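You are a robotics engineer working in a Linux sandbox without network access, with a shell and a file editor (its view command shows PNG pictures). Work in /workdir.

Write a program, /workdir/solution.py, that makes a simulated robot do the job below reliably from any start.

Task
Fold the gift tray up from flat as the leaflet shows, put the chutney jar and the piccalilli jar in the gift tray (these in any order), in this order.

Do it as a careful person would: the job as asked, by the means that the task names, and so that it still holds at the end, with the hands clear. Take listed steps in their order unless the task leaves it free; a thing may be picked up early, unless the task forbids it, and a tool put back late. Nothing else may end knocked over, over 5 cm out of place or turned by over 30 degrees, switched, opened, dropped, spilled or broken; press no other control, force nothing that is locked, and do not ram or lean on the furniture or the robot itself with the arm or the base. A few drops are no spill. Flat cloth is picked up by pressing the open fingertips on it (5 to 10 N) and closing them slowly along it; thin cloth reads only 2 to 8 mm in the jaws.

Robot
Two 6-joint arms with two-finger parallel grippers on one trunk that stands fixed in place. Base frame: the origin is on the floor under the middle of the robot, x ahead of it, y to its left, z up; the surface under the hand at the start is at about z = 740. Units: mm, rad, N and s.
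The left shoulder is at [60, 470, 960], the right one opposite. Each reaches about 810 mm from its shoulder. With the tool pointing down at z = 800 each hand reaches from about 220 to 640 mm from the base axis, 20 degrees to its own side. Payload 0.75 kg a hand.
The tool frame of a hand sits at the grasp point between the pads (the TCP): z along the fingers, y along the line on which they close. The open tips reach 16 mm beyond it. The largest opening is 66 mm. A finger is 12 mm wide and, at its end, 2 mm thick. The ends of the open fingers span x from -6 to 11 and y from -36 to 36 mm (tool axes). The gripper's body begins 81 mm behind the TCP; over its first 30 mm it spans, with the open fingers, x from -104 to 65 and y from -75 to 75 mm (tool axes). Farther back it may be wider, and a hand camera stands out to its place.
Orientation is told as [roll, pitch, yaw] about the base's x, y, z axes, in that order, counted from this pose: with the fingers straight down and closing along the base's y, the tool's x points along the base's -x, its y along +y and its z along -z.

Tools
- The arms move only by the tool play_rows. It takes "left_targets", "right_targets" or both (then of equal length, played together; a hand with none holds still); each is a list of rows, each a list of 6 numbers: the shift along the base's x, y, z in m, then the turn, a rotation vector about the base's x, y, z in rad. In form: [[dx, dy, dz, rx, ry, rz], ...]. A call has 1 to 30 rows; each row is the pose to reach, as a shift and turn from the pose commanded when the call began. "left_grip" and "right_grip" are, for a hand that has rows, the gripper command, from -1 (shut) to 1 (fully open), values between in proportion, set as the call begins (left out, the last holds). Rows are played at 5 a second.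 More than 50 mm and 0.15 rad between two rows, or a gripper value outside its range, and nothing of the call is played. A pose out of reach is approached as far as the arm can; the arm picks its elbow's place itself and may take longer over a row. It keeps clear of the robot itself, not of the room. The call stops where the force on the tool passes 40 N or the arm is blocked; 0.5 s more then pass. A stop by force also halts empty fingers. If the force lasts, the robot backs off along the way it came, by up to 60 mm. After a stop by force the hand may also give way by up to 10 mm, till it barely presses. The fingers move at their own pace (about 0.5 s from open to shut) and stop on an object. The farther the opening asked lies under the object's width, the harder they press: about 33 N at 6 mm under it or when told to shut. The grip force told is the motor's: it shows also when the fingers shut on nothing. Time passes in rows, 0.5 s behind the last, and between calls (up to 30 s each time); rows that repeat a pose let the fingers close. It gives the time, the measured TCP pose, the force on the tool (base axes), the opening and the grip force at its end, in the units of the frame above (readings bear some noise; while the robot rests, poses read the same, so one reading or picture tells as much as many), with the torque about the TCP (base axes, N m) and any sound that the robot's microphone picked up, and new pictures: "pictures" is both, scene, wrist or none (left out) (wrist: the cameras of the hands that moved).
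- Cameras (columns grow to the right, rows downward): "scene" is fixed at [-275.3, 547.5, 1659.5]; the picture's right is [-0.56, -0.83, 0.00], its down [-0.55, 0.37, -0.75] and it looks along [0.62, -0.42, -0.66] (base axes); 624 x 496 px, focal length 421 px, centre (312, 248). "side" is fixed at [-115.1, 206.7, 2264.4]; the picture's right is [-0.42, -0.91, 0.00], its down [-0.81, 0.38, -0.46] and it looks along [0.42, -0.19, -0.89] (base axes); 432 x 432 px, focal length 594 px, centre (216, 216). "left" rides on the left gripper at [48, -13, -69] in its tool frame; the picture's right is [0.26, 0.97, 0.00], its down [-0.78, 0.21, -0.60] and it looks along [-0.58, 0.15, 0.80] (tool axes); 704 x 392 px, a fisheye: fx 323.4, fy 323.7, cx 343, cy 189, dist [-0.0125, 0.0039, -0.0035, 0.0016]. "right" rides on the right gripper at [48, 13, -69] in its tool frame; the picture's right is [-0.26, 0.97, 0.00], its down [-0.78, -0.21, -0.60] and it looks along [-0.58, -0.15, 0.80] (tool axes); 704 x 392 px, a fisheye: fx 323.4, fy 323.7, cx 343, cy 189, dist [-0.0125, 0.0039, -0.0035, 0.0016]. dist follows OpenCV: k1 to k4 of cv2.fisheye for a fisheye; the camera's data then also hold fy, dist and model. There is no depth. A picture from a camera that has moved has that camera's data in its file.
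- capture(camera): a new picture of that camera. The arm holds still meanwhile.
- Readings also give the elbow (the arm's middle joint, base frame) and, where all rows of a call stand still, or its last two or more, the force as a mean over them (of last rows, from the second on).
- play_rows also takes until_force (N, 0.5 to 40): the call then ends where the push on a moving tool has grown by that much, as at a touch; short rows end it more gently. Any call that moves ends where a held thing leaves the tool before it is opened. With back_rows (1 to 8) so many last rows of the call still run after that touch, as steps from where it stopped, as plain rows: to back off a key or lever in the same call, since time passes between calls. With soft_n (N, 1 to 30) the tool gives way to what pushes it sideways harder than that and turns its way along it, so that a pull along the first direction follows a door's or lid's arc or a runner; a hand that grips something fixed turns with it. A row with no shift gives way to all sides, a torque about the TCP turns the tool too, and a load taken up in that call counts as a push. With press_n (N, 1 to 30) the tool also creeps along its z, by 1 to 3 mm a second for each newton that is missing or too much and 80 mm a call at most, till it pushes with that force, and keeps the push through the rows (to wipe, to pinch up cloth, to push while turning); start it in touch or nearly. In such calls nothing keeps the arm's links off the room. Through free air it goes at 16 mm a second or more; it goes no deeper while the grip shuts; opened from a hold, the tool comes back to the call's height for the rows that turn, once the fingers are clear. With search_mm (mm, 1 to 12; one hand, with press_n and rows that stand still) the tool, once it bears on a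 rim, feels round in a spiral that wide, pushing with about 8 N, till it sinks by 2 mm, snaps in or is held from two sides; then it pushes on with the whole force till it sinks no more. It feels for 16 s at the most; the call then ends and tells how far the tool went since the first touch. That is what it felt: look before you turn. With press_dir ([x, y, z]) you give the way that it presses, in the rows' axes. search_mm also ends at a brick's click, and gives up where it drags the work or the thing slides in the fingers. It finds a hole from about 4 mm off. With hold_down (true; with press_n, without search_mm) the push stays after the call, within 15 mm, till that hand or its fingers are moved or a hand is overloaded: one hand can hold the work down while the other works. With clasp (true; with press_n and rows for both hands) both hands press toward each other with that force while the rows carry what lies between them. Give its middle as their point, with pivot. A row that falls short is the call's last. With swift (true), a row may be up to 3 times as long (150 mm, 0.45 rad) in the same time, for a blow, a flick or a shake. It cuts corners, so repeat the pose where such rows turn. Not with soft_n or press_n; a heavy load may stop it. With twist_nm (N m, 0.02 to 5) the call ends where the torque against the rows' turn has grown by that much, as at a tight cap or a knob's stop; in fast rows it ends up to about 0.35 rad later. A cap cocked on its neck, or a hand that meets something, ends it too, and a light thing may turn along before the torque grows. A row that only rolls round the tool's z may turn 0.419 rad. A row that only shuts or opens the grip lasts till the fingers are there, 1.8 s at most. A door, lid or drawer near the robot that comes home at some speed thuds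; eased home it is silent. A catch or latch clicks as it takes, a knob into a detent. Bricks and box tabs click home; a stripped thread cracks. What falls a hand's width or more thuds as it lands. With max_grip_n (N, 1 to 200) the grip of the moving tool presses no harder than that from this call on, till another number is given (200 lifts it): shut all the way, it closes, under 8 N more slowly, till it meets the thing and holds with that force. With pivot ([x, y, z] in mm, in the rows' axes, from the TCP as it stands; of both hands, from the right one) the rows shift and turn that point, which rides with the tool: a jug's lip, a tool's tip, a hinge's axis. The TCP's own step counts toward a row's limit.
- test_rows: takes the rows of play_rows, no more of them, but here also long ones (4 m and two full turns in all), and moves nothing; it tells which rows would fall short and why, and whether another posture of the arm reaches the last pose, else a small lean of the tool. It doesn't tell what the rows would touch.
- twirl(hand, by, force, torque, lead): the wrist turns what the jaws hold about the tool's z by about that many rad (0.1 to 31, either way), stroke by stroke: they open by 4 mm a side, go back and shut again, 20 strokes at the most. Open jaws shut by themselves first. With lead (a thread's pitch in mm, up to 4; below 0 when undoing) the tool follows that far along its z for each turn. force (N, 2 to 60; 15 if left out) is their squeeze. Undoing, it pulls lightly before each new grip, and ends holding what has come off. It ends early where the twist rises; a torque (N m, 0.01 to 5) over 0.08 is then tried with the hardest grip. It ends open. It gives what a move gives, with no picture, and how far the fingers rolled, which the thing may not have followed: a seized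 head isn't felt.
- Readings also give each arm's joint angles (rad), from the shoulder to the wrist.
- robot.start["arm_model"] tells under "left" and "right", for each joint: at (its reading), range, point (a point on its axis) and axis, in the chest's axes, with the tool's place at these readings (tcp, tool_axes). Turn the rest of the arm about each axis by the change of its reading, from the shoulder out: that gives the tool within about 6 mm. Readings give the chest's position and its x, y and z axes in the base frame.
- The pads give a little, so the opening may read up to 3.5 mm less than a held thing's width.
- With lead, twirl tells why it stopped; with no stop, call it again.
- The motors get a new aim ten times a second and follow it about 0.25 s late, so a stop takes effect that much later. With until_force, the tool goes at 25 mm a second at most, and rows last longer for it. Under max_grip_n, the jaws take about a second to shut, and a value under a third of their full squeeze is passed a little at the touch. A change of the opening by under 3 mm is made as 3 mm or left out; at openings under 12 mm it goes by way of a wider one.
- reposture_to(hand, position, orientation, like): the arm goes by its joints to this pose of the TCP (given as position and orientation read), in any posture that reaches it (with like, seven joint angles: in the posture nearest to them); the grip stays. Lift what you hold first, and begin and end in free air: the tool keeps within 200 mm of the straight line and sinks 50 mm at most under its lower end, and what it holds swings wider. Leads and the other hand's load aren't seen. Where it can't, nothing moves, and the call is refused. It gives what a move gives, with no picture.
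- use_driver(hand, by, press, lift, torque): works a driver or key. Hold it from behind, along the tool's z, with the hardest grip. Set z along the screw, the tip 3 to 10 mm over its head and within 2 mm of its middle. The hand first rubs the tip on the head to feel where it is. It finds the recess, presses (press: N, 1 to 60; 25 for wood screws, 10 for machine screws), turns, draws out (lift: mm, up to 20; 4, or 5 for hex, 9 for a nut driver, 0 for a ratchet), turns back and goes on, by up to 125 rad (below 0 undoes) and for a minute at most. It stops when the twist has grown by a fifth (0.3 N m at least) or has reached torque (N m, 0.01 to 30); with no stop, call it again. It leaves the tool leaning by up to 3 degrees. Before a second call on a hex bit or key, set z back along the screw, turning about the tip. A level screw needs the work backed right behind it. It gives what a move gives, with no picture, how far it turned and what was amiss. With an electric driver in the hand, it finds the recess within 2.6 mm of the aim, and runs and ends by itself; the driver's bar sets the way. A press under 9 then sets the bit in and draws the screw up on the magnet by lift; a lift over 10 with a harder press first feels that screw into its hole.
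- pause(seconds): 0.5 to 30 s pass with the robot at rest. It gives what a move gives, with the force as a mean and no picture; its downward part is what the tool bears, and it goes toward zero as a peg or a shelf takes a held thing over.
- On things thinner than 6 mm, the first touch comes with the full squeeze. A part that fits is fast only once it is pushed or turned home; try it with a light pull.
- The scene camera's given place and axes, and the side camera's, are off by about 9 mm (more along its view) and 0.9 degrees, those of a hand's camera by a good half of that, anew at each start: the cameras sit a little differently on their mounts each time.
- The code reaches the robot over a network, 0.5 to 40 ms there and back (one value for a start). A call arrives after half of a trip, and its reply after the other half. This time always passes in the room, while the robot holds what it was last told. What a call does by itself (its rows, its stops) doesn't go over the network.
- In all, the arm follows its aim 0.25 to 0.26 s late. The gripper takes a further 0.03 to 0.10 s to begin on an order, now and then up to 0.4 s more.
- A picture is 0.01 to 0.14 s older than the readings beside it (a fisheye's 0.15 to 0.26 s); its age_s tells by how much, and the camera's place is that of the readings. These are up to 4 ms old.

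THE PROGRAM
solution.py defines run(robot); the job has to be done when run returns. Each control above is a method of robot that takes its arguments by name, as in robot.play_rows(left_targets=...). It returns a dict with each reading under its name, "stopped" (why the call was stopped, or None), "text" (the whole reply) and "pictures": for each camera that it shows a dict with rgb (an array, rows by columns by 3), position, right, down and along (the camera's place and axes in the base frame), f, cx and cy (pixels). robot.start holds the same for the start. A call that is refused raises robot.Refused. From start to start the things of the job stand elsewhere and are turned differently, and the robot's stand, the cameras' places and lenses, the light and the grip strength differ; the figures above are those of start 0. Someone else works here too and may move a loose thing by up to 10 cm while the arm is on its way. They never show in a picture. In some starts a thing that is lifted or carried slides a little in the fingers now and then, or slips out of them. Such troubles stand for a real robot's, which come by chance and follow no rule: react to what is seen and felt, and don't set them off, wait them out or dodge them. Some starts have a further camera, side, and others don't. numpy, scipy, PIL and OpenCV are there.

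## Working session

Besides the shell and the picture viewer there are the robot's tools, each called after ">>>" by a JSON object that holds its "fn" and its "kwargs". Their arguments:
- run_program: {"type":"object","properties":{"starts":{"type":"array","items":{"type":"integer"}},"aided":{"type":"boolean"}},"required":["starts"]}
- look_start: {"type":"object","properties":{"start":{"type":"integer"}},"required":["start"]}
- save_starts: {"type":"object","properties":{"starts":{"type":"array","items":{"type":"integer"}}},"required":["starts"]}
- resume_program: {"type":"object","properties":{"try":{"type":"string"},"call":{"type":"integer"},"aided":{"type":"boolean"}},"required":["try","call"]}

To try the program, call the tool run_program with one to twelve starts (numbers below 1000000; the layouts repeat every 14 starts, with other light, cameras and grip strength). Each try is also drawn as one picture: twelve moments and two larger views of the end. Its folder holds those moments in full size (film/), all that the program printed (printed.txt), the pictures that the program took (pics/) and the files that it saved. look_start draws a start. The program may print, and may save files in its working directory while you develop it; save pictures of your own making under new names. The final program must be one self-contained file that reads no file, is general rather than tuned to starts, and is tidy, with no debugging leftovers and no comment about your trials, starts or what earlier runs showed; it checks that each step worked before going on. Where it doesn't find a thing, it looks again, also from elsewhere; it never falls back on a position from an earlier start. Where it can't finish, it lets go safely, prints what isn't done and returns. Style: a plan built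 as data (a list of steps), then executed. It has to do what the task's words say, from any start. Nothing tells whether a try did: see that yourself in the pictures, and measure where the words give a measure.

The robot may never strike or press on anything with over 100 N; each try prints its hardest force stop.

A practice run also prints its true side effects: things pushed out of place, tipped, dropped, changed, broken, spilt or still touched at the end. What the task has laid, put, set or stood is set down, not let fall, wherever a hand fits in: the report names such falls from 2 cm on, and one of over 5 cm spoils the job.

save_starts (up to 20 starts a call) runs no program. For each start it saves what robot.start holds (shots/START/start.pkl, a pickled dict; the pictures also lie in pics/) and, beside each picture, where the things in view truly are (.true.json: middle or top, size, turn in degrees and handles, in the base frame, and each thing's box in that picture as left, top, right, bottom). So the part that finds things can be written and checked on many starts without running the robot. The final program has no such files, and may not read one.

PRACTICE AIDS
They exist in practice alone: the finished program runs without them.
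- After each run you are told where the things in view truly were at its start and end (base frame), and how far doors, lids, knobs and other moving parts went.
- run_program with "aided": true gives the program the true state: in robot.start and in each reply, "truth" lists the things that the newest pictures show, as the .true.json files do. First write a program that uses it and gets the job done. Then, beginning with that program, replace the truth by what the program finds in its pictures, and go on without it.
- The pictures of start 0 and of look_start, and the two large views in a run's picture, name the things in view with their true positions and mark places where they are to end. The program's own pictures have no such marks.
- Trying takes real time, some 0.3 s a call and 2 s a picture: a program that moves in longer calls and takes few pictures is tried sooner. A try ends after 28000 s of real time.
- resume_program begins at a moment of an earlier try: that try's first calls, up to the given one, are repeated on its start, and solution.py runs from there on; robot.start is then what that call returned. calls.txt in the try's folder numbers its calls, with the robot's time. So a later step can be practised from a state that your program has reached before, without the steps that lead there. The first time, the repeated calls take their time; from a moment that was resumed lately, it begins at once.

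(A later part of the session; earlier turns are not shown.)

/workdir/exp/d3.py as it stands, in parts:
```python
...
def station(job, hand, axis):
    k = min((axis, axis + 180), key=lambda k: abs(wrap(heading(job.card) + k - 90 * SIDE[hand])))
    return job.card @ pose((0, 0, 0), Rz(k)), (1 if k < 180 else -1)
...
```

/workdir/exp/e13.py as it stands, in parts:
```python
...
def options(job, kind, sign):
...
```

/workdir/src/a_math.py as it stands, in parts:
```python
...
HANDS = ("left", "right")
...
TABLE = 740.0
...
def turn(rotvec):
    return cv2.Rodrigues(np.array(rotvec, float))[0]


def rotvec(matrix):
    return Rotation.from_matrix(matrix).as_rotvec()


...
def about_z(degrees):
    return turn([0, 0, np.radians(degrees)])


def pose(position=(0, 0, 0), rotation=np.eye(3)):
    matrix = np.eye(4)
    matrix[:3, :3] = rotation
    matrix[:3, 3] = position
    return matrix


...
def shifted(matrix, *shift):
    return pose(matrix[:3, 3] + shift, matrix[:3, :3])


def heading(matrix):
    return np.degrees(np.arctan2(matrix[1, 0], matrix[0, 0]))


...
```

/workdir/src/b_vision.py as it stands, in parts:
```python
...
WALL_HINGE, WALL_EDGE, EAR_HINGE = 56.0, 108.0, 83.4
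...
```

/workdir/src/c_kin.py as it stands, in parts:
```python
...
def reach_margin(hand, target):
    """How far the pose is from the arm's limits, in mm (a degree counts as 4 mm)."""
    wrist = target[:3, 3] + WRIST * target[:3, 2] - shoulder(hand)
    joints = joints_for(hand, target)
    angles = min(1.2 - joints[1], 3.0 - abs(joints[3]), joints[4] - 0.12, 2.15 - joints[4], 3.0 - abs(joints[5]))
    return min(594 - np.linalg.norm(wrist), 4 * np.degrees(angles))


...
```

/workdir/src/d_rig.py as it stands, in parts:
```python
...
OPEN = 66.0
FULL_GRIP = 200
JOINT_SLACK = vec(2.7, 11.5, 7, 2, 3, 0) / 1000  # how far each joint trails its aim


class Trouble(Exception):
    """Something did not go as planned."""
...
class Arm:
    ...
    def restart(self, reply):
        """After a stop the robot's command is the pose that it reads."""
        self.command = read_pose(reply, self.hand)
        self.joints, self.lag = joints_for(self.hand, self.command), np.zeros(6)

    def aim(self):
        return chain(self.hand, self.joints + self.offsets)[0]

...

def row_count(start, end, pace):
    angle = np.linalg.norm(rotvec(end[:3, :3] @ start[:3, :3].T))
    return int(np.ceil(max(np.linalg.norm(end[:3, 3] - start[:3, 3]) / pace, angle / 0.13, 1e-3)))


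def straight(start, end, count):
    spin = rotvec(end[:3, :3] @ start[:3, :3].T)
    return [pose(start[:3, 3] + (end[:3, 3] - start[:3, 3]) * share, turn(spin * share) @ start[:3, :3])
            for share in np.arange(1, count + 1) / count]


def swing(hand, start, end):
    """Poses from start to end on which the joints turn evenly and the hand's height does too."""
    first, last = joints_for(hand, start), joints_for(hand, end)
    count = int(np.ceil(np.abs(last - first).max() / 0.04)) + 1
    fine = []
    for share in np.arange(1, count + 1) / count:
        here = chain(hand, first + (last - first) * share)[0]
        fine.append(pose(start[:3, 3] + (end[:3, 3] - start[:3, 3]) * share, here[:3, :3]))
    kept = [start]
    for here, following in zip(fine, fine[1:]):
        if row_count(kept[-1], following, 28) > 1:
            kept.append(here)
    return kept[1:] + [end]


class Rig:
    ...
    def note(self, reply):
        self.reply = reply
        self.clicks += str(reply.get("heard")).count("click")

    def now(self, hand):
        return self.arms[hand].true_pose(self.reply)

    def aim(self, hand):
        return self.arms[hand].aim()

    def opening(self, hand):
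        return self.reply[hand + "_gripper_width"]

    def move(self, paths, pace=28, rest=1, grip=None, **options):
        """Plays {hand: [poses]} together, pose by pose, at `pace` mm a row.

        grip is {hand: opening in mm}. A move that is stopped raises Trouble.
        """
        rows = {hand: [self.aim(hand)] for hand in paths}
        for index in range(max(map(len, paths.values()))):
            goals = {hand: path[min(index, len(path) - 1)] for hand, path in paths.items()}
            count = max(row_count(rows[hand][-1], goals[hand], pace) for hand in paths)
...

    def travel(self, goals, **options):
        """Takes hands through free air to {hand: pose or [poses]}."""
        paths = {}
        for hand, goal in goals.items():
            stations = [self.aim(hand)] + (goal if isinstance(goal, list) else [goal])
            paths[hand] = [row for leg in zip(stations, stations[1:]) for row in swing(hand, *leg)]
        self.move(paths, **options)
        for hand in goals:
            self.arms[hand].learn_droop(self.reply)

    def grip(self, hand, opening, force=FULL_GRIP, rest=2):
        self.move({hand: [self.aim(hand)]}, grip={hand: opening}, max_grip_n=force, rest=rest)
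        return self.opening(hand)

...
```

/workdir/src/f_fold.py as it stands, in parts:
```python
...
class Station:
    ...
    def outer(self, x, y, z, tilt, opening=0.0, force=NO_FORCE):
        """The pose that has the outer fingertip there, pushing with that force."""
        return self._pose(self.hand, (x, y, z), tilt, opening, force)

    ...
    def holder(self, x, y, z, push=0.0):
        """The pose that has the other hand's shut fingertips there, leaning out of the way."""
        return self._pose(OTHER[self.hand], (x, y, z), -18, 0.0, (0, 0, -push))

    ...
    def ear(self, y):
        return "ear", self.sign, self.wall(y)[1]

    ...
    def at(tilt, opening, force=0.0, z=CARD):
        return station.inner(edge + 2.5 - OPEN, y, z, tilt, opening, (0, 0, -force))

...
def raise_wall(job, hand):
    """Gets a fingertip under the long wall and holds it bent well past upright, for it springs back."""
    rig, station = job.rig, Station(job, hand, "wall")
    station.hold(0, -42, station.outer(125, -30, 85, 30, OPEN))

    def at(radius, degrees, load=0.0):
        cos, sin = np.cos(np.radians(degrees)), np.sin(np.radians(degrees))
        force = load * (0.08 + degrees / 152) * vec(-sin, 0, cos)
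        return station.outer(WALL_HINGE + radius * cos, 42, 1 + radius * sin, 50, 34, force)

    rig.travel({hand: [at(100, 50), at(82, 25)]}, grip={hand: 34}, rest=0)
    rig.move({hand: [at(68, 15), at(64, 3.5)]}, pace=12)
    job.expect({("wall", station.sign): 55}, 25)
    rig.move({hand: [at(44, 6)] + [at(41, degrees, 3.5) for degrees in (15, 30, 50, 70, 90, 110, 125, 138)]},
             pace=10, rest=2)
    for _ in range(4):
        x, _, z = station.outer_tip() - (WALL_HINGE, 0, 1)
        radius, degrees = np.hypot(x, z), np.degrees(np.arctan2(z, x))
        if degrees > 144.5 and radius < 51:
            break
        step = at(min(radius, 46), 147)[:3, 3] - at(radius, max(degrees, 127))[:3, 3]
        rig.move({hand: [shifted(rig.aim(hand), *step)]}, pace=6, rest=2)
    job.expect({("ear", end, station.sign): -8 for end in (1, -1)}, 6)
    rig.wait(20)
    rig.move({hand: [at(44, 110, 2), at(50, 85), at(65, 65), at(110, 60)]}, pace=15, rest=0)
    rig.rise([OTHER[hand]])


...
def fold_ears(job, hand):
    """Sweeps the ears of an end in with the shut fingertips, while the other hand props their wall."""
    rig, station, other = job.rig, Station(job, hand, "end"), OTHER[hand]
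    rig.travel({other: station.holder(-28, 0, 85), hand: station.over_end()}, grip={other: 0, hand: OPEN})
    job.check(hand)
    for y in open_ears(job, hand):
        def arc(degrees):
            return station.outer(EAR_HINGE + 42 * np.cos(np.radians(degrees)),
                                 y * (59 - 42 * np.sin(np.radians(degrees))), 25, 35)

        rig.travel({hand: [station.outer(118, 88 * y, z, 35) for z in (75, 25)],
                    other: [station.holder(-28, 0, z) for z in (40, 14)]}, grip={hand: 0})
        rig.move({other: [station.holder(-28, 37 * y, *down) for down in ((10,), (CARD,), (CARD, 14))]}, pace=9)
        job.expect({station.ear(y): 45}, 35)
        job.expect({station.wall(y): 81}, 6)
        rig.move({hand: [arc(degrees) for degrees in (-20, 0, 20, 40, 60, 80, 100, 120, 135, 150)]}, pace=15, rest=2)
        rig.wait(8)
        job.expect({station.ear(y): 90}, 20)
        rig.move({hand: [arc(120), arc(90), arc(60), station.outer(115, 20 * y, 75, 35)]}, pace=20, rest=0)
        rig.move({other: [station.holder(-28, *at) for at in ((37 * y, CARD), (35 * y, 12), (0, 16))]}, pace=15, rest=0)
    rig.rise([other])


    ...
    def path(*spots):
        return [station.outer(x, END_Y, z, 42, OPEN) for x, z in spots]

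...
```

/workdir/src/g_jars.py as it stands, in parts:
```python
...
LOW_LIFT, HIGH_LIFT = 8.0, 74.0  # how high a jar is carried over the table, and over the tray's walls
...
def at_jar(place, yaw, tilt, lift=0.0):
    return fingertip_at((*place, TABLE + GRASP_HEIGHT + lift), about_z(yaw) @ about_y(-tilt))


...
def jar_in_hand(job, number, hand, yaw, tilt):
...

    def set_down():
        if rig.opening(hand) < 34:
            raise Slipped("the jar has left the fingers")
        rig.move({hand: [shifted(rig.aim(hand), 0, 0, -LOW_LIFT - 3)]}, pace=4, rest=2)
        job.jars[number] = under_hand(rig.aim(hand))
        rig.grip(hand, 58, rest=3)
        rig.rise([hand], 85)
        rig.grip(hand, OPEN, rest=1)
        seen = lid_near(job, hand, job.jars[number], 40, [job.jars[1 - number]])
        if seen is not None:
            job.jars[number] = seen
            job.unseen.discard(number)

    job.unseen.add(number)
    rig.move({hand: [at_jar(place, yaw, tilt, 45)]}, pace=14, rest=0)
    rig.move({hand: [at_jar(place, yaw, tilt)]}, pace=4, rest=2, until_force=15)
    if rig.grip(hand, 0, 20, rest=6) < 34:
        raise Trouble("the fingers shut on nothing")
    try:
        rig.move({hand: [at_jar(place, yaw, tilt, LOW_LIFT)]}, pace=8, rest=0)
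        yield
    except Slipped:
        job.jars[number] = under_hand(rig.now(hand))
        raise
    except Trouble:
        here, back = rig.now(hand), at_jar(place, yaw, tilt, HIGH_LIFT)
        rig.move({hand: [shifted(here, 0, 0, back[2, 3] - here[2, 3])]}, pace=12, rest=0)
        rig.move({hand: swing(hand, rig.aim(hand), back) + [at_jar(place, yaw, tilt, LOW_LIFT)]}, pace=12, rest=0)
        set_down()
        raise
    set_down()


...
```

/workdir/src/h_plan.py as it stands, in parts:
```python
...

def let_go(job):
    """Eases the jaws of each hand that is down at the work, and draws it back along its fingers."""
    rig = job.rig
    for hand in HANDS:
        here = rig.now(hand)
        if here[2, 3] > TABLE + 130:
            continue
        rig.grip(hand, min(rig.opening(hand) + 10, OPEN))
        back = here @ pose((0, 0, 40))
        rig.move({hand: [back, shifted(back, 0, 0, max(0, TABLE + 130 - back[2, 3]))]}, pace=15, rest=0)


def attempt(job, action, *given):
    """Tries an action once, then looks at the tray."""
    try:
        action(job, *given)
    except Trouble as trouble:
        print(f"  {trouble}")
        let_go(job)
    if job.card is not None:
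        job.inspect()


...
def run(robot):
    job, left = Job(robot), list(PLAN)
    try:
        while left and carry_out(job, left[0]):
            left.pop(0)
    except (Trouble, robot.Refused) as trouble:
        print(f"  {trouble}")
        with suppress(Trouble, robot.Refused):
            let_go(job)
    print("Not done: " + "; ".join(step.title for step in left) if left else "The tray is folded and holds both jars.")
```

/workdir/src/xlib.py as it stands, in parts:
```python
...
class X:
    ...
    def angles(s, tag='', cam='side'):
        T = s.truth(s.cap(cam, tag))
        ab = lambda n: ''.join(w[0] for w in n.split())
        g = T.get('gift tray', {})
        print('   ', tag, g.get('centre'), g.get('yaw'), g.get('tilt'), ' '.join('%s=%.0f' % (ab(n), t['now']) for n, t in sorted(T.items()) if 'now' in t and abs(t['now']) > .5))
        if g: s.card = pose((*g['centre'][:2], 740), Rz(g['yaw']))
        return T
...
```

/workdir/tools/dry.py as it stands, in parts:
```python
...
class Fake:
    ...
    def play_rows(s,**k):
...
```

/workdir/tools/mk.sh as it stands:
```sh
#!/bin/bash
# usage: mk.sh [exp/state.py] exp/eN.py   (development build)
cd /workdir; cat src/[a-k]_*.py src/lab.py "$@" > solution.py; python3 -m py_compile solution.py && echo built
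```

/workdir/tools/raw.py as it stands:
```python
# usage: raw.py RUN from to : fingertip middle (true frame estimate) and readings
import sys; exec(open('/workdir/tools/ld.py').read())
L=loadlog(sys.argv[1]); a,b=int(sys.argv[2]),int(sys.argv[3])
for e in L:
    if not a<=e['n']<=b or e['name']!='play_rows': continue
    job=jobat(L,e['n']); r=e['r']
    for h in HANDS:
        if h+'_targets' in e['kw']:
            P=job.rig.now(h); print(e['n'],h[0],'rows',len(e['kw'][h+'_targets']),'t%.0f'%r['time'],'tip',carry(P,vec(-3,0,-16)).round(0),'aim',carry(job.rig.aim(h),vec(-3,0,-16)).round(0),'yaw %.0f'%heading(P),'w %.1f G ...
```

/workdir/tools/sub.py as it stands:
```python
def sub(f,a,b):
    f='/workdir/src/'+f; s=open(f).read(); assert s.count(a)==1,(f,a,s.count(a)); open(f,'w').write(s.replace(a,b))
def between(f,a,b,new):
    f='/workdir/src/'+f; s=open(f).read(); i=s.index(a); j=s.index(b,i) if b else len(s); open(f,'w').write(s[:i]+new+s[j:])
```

```bash
cd /workdir && cp -r src keep/src035 && python3 - <<'EOF'
exec(open('tools/sub.py').read())
between('d_rig.py','def row_count(','def straight(','''def row_count(start, end, pace, spin=0.13):
    angle = np.linalg.norm(rotvec(end[:3, :3] @ start[:3, :3].T))
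    return int(np.ceil(max(np.linalg.norm(end[:3, 3] - start[:3, 3]) / pace, angle / spin, 1e-3)))


''')
sub('d_rig.py','def swing(hand, start, end):','''def in_step(paths, *limits):
    """Cuts {hand: [start, poses...]} into rows within the limits, such that the hands pass their poses together."""
    rows = {hand: path[:1] for hand, path in paths.items()}
    for index in range(1, max(map(len, paths.values()))):
        goals = {hand: path[min(index, len(path) - 1)] for hand, path in paths.items()}
        count = max(row_count(rows[hand][-1], goals[hand], *limits) for hand in paths)
        for hand in paths:
            rows[hand] += straight(rows[hand][-1], goals[hand], count)
    return {hand: path[1:] for hand, path in rows.items()}


def swing(hand, start, end):''')
between('d_rig.py','    def move(self, paths','    def travel(','''    def move(self, paths, pace=28, rest=1, grip=None, pictures=None, **options):
        """Plays {hand: [poses]} together at `pace` mm a row, then `rest` still rows.

        grip is {hand: opening in mm}. A move that is stopped raises Trouble.
        """
        aims = in_step({hand: [self.aim(hand), *path] for hand, path in paths.items()}, pace)
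        for hand, rows in aims.items():
            if min(reach_margin(hand, row) for row in rows) < min(0, reach_margin(hand, self.aim(hand)) - 2):
                raise Trouble(f"the {hand} hand cannot reach there")
        commands = in_step({hand: [self.arms[hand].command, *map(self.arms[hand].lead, rows + rows[-1:] * rest)]
                            for hand, rows in aims.items()}, *ROW_LIMITS)
        options.update({hand + "_grip": 2 * opening / OPEN - 1 for hand, opening in (grip or {}).items()})
        total = len(commands[hand])
        for first in range(0, total, 30):
            if pictures and first + 30 >= total:
                options["pictures"] = pictures
            self.play({hand: rows[first:first + 30] for hand, rows in commands.items()}, **options)

    def play(self, commands, **options):
        for hand, rows in commands.items():
            begin = self.arms[hand].command
            options[hand + "_targets"] = [[*((row[:3, 3] - begin[:3, 3]) / 1000).tolist(),
                                           *rotvec(row[:3, :3] @ begin[:3, :3].T).tolist()] for row in rows]
        self.note(self.robot.play_rows(**options))
        for hand, rows in commands.items():
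            self.arms[hand].command = rows[-1]
        stop = self.reply["stopped"] or ("out of reach" if "out of reach" in self.reply["text"] else None)
        if stop:
            for arm in self.arms.values():
                arm.restart(self.reply)
            raise (Slipped if "left the tool" in stop else Trouble)(stop)

''')
sub('d_rig.py','FULL_GRIP = 200\n','FULL_GRIP = 200\nROW_LIMITS = 48, 0.145  # mm and rad\n')
between('h_plan.py','def let_go(job):','def attempt(','''def way_out(hand, here):
    """Back along the fingers and up; where the arm is too short for that, the hand comes upright meanwhile."""
    tilt = rotvec(here[:3, :3] @ about_z(-heading(here)))
    for share in (0, 0.3, 0.6, 1):
        back = pose(here[:3, 3], turn(-share * tilt) @ here[:3, :3]) @ pose((0, 0, 40))
        way = [back, shifted(back, 0, 0, max(0, TABLE + 130 - back[2, 3]))]
        if min(reach_margin(hand, at) for at in way) > 3:
            break
    return way


def let_go(job):
    """Eases the jaws of each hand that is down at the work, and draws it back."""
    rig = job.rig
    for _, hand in product(range(3), HANDS):
        if rig.now(hand)[2, 3] < TABLE + 115:
            with suppress(Trouble):
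                rig.move({hand: [shifted(rig.now(hand), 0, 0, 2)]})
                rig.grip(hand, min(rig.opening(hand) + 10, OPEN))
                rig.move({hand: way_out(hand, rig.now(hand))}, pace=15, rest=0)


''')
sub('h_plan.py','''        with suppress(Trouble, robot.Refused):
            let_go(job)''','''        with suppress(robot.Refused):
            let_go(job)''')
sub('f_fold.py','if degrees > 144.5 and radius < 51:','if degrees > 143 and radius < 51:')
sub('f_fold.py','step = at(min(radius, 46), 147)','step = at(min(radius, 46), 146)')
between('f_fold.py','        def arc(degrees):','        rig.move({other: [station.holder(-28, 37','''        def arc(degrees, radius=42, z=25):
            return station.outer(EAR_HINGE + radius * np.cos(np.radians(degrees)),
                                 y * (59 - radius * np.sin(np.radians(degrees))), z, 35)

        behind = min(job.angles[station.ear(y)], -10) - 30
        rig.travel({hand: [arc(behind, 46, z) for z in (75, 25)],
                    other: [station.holder(-28, 0, z) for z in (40, 14)]}, grip={hand: 0})
''')
EOF
grep -n "EAR_HINGE\|WALL_HINGE =" src/b_vision.py | head; tools/mk.sh; python3 tools/dry.py 2>&1 | cut -c1-170
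```

```text
166:WALL_HINGE, WALL_EDGE, EAR_HINGE = 56.0, 108.0, 83.4
177:        wall = [(-EAR_HINGE, WALL_HINGE), (-EAR_HINGE, WALL_EDGE), (EAR_HINGE, WALL_EDGE), (EAR_HINGE, WALL_HINGE)]
181:        ear = [(EAR_HINGE, 58.7), (EAR_HINGE, 106.5), (110.4, 104.8), (135.3, 90.7), (135.3, 62), (132, 58.7)]
183:            panels["ear", e, s] = (("wall", s), vec(e * EAR_HINGE, 0, 1), axis, np.array(ear) * (e, s))
built
layout 0 P: The tray is folded and holds both jars.
    !! grasp [680. 243.] left -20 24 | !! table right 6 | !! table left 9 | !! grasp [510. 420.] left -6 0 | !! grasp [ 333. -403.] right 14 0 198 calls t=536
layout 1 P: The tray is folded and holds both jars.
    !! grasp [358. 240.] left -38 0 | !! grasp [ 450. -316.] right 22 0 | !! table right 6 | !! table left 9 | !! grasp [350. 430.] left -8 0 | !! grasp [ 430. -420.] rig
layout 2 P: The tray is folded and holds both jars.
    !! grasp [283. 237.] left -46 0 | !! grasp [ 439. -322.] right 21 0 | !! table right 6 | !! table left 9 | !! grasp [350. 430.] left -8 0 | !! grasp [ 430. -420.] rig
layout 3 P: The tray is folded and holds both jars.
    !! grasp [ 427. -315.] right 23 0 | !! table right 6 | !! table left 9 | !! grasp [289. 323.] left -33 0 | !! grasp [ 430. -420.] right 8 0 198 calls t=528
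layout 4 P: The tray is folded and holds both jars.
    !! grasp [310. 237.] left -43 0 | !! grasp [ 361. -379.] right 17 0 | !! table right 6 | !! table left 9 | !! grasp [350. 430.] left -8 0 | !! grasp [ 350. -430.] rig
layout 5 P: The tray is folded and holds both jars.
    !! grasp [331. 268.] left -37 0 | !! grasp [ 459. -294.] right 24 0 | !! table right 6 | !! table left 9 | !! grasp [350. 430.] left -8 0 | !! grasp [ 430. -420.] rig
layout 6 P: The tray is folded and holds both jars.
    !! grasp [451. 257.] left -29 0 | !! table right 6 | !! table left 9 | !! grasp [430. 420.] left -8 0 | !! grasp [ 547. -341.] right 15 0 193 calls t=520
layout 7 P: The tray is folded and holds both jars.
    !! grasp [506. 296.] left -21 0 | !! grasp [ 370. -298.] right 29 0 | !! table right 6 | !! table left 9 | !! grasp [510. 420.] left -6 0 | !! grasp [ 350. -430.] rig
layout 8 P: The tray is folded and holds both jars.
    !! grasp [ 378. -318.] right 26 0 | !! table right 6 | !! table left 9 | !! grasp [514. 411.] left -7 0 | !! grasp [ 430. -420.] right 8 0 193 calls t=521
layout 9 P: The tray is folded and holds both jars.
    !! table right 6 | !! table left 9 | !! grasp [536. 233.] left -26 0 | !! grasp [ 327. -512.] right -9 0 182 calls t=501
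layout 10 P: The tray is folded and holds both jars.
    !! grasp [372. 233.] left -37 0 | !! grasp [ 422. -309.] right 24 0 | !! table right 6 | !! table left 9 | !! grasp [430. 420.] left -8 0 | !! grasp [ 430. -420.] rig
layout 11 P: The tray is folded and holds both jars.
    !! grasp [456. 213.] left -33 0 | !! table right 6 | !! table left 9 | !! grasp [430. 420.] left -8 0 | !! grasp [ 236. -280.] right 182 12 193 calls t=519
layout 12 P: The tray is folded and holds both jars.
    !! grasp [446. 249.] left -30 0 | !! grasp [ 391. -287.] right 29 0 | !! table right 6 | !! table left 9 | !! grasp [430. 420.] left -8 0 | !! grasp [ 430. -420.] rig
layout 13 P: The tray is folded and holds both jars.
    !! grasp [514. 251.] left -26 0 | !! grasp [ 313. -286.] right 36 0 | !! table right 6 | !! table left 9 | !! grasp [510. 420.] left -6 0 | !! grasp [ 350. -430.] rig
|y|> 200 x 271.0 524.0
|y|> 250 x 376.0 439.0
|y|> 340 x 385.0 429.0
```

```bash
cd /workdir && sed -n '/^## 20/,$p' runs/035_start69/out.txt | cut -c1-200; python3 tools/raw.py 035_start69 215 250 | grep -v "^[0-9]* l" | cut -c1-150; ls runs/035_start69; 
```

```text
## 20 call 208 t=507
P: put the left jar in the tray
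   lids210 (509 420 0.72 err 2 -0) true 507,420,762 313,-286,762
   L216 r ok 136 0.86 (380 -3 -90) err [1.3 0.4 0.3] 
   lids224 (378 30 0.89 err 3 1) true 375,29,764 313,-286,762
   L225 lr ok 197 0.78 (380 -3 -90) err [ 1.5 -1.3  0.1] e--=90(+7) e-+=90(+4) e+-=90(+6) e++=90(+4) E-=90 E+=90 F-=92 F+=91 T-=89 T+=89(-4) W-=89 W+=89
## 21 call 225 t=542
P: put the right jar in the tray
   lids227 (313 -284 0.73 err 0 2) true 375,29,764 313,-286,762
P:   stopped in row 7 (right hand): the force on the tool changed by as much as was asked; the commanded pose now lies on the row's line, as far along as the tool got
   L232 lr ok 181 0.76 (380 -3 -90) err [ 1.3 -1.  -0. ] e--=90(+7) e-+=90(+4) e+-=90(+6) e++=90(+4) E-=90 E+=90 F-=92 F+=91 T-=89 T+=89(-4) W-=89 W+=89
P: put the right jar in the tray
   lids234 (349 -325 0.85 err 0 2) true 375,29,764 349,-327,762
   lids236 (349 -325 0.69 err 0 2) true 375,29,764 349,-327,762
   L242 l ok 131 0.91 (380 -3 -90) err [ 0.2 -2.3 -0.1] 
   lids250 (380 -37 0.87 err -0 3) true 375,29,764 380,-40,764
   L251 lr ok 185 0.75 (380 -3 -90) err [ 1.5 -1.2 -0.1] e--=90(+7) e-+=90(+3) e+-=90(+6) e++=90(+4) E-=90 E+=90 F-=92 F+=91 T-=89(-3) T+=89(-6) W-=89 W+=89
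P: The tray is folded and holds both jars.
225 r rows 9 t542 tip [ 372. -168.  888.] aim [ 374. -168.  889.] yaw 66 w 65.9 G 0 F [-4. -4.  1.]  
226 r rows 7 t544 tip [ 312. -284.  845.] aim [ 311. -284.  841.] yaw 37 w 65.9 G 0 F [ 4.  3. -1.]  
228 r rows 3 t545 tip [ 312. -285.  801.] aim [ 313. -284.  801.] yaw 37 w 65.9 G 0 F [1. 0. 2.]  
229 r rows 14 t547 tip [ 313. -284.  786.] aim [ 313. -284.  756.] yaw 36 w 65.9 G 0 F [-2.  0.  4.] stopped in row 7 (right hand): the force 
230 r rows 3 t548 tip [ 317. -286.  785.] aim [ 313. -284.  786.] yaw 37 w 65.9 G 0 F [1. 1. 3.]  
231 r rows 5 t550 tip [ 314. -287.  849.] aim [ 313. -284.  854.] yaw 37 w 65.9 G 0 F [ 1. -0. -4.]  
232 r rows 7 t552 tip [ 375. -170.  881.] aim [ 374. -168.  889.] yaw 66 w 65.9 G 0 F [-5. -4. -1.]  
233 r rows 7 t554 tip [ 313. -285.  840.] aim [ 313. -284.  841.] yaw 37 w 65.9 G 0 F [ 5.  4. -2.]  
235 r rows 3 t555 tip [ 347. -326.  839.] aim [ 349. -325.  841.] yaw 27 w 65.9 G 0 F [-4. -2. -0.]  
237 r rows 3 t556 tip [ 349. -326.  802.] aim [ 349. -325.  801.] yaw 27 w 65.9 G 0 F [1. 0. 2.]  
238 r rows 14 t560 tip [ 349. -327.  758.] aim [ 349. -325.  756.] yaw 26 w 65.9 G 0 F [ 2. -0.  2.]  
239 r rows 7 t563 tip [ 348. -327.  756.] aim [ 349. -325.  756.] yaw 26 w 41.8 G 18 F [-1. -2.  4.]  
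240 r rows 1 t564 tip [ 347. -327.  763.] aim [ 349. -325.  764.] yaw 26 w 41.8 G 19 F [-1. -0. -5.]  
241 r rows 11 t566 tip [ 367. -153.  760.] aim [ 367. -150.  764.] yaw 27 w 41.8 G 18 F [-4. -5.  0.]  
243 r rows 5 t568 tip [ 367. -152.  824.] aim [ 367. -150.  830.] yaw 27 w 41.8 G 18 F [-0. -0. -5.]  
244 r rows 10 t571 tip [380. -41. 824.] aim [378. -39. 830.] yaw 90 w 41.8 G 18 F [-6. -8. -1.]  
245 r rows 13 t574 tip [379. -42. 761.] aim [378. -39. 766.] yaw 90 w 41.8 G 18 F [1. 1. 1.]  
246 r rows 5 t575 tip [380. -40. 758.] aim [378. -39. 755.] yaw 90 w 41.8 G 19 F [-0. -2. 13.]  
247 r rows 4 t577 tip [378. -41. 749.] aim [378. -39. 755.] yaw 90 w 58.0 G 0 F [1. 2. 2.]  
248 r rows 6 t579 tip [381. -43. 823.] aim [378. -41. 834.] yaw 91 w 58.0 G 0 F [ 1.  1. -4.]  
249 r rows 2 t580 tip [381. -42. 825.] aim [378. -41. 834.] yaw 90 w 65.9 G 0 F [-0. -1. -2.]  
calls.txt
film
film.png
log.pkl
out.txt
pics
printed.txt
solution.py
```

```bash
cd /workdir && python3 - <<'EOF'
exec(open('tools/sub.py').read())
between('g_jars.py','    except Trouble:\n        here, back','    set_down()\n\n\ndef is_handy','''    except Trouble:
        take_back()
        set_down()
        raise
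''')
sub('g_jars.py','''    job.unseen.add(number)
    rig.move({hand: [at_jar(place, yaw, tilt, 45)]}''','''    def take_back():
        here, back = rig.now(hand), at_jar(place, yaw, tilt, HIGH_LIFT)
        try:
            rig.move({hand: [shifted(here, 0, 0, back[2, 3] - here[2, 3])]}, pace=12, rest=0)
            rig.move({hand: swing(hand, rig.aim(hand), back) + [at_jar(place, yaw, tilt, LOW_LIFT)]}, pace=12, rest=0)
        except Trouble:  # then it is lowered where it is, till it stands on something
            here = rig.now(hand)
            rig.move({hand: [shifted(here, 0, 0, back[2, 3] - HIGH_LIFT - here[2, 3])]}, pace=5, until_force=15)
            raise

    job.unseen.add(number)
    rig.move({hand: [at_jar(place, yaw, tilt, 45)]}''')
EOF
sed -n '/^def jar_in_hand/,/^def is_handy/p' src/g_jars.py; tools/mk.sh; python3 tools/dry.py 0 5 2>&1 | cut -c1-170; cat src/[a-k]_*.py > keep/v036.py
```

```text
def jar_in_hand(job, number, hand, yaw, tilt):
    """Lifts the jar that is under the hand, to be carried to just over its new place, and then sets it down.

    If something goes wrong on the way, it is taken back to where it stood.
    """
    rig, place = job.rig, job.jars[number]

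    def set_down():
        if rig.opening(hand) < 34:
            raise Slipped("the jar has left the fingers")
        rig.move({hand: [shifted(rig.aim(hand), 0, 0, -LOW_LIFT - 3)]}, pace=4, rest=2)
        job.jars[number] = under_hand(rig.aim(hand))
        rig.grip(hand, 58, rest=3)
        rig.rise([hand], 85)
        rig.grip(hand, OPEN, rest=1)
        seen = lid_near(job, hand, job.jars[number], 40, [job.jars[1 - number]])
        if seen is not None:
            job.jars[number] = seen
            job.unseen.discard(number)

    def take_back():
        here, back = rig.now(hand), at_jar(place, yaw, tilt, HIGH_LIFT)
        try:
            rig.move({hand: [shifted(here, 0, 0, back[2, 3] - here[2, 3])]}, pace=12, rest=0)
            rig.move({hand: swing(hand, rig.aim(hand), back) + [at_jar(place, yaw, tilt, LOW_LIFT)]}, pace=12, rest=0)
        except Trouble:  # then it is lowered where it is, till it stands on something
            here = rig.now(hand)
            rig.move({hand: [shifted(here, 0, 0, back[2, 3] - HIGH_LIFT - here[2, 3])]}, pace=5, until_force=15)
            raise

    job.unseen.add(number)
    rig.move({hand: [at_jar(place, yaw, tilt, 45)]}, pace=14, rest=0)
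    rig.move({hand: [at_jar(place, yaw, tilt)]}, pace=4, rest=2, until_force=15)
    if rig.grip(hand, 0, 20, rest=6) < 34:
        raise Trouble("the fingers shut on nothing")
    try:
        rig.move({hand: [at_jar(place, yaw, tilt, LOW_LIFT)]}, pace=8, rest=0)
        yield
    except Slipped:
        job.jars[number] = under_hand(rig.now(hand))
        raise
    except Trouble:
        take_back()
        set_down()
        raise
    set_down()


def is_handy(job, place, margin=0):
built
layout 0 P: The tray is folded and holds both jars.
    !! grasp [680. 243.] left -20 24 | !! table right 6 | !! table left 9 | !! grasp [510. 420.] left -6 0 | !! grasp [ 333. -403.] right 14 0 198 calls t=536
layout 5 P: The tray is folded and holds both jars.
    !! grasp [331. 268.] left -37 0 | !! grasp [ 459. -294.] right 24 0 | !! table right 6 | !! table left 9 | !! grasp [350. 430.] left -8 0 | !! grasp [ 430. -420.] rig
|y|> 200 x 271.0 512.0
|y|> 250 x 376.0 439.0
|y|> 340 x 385.0 429.0
```

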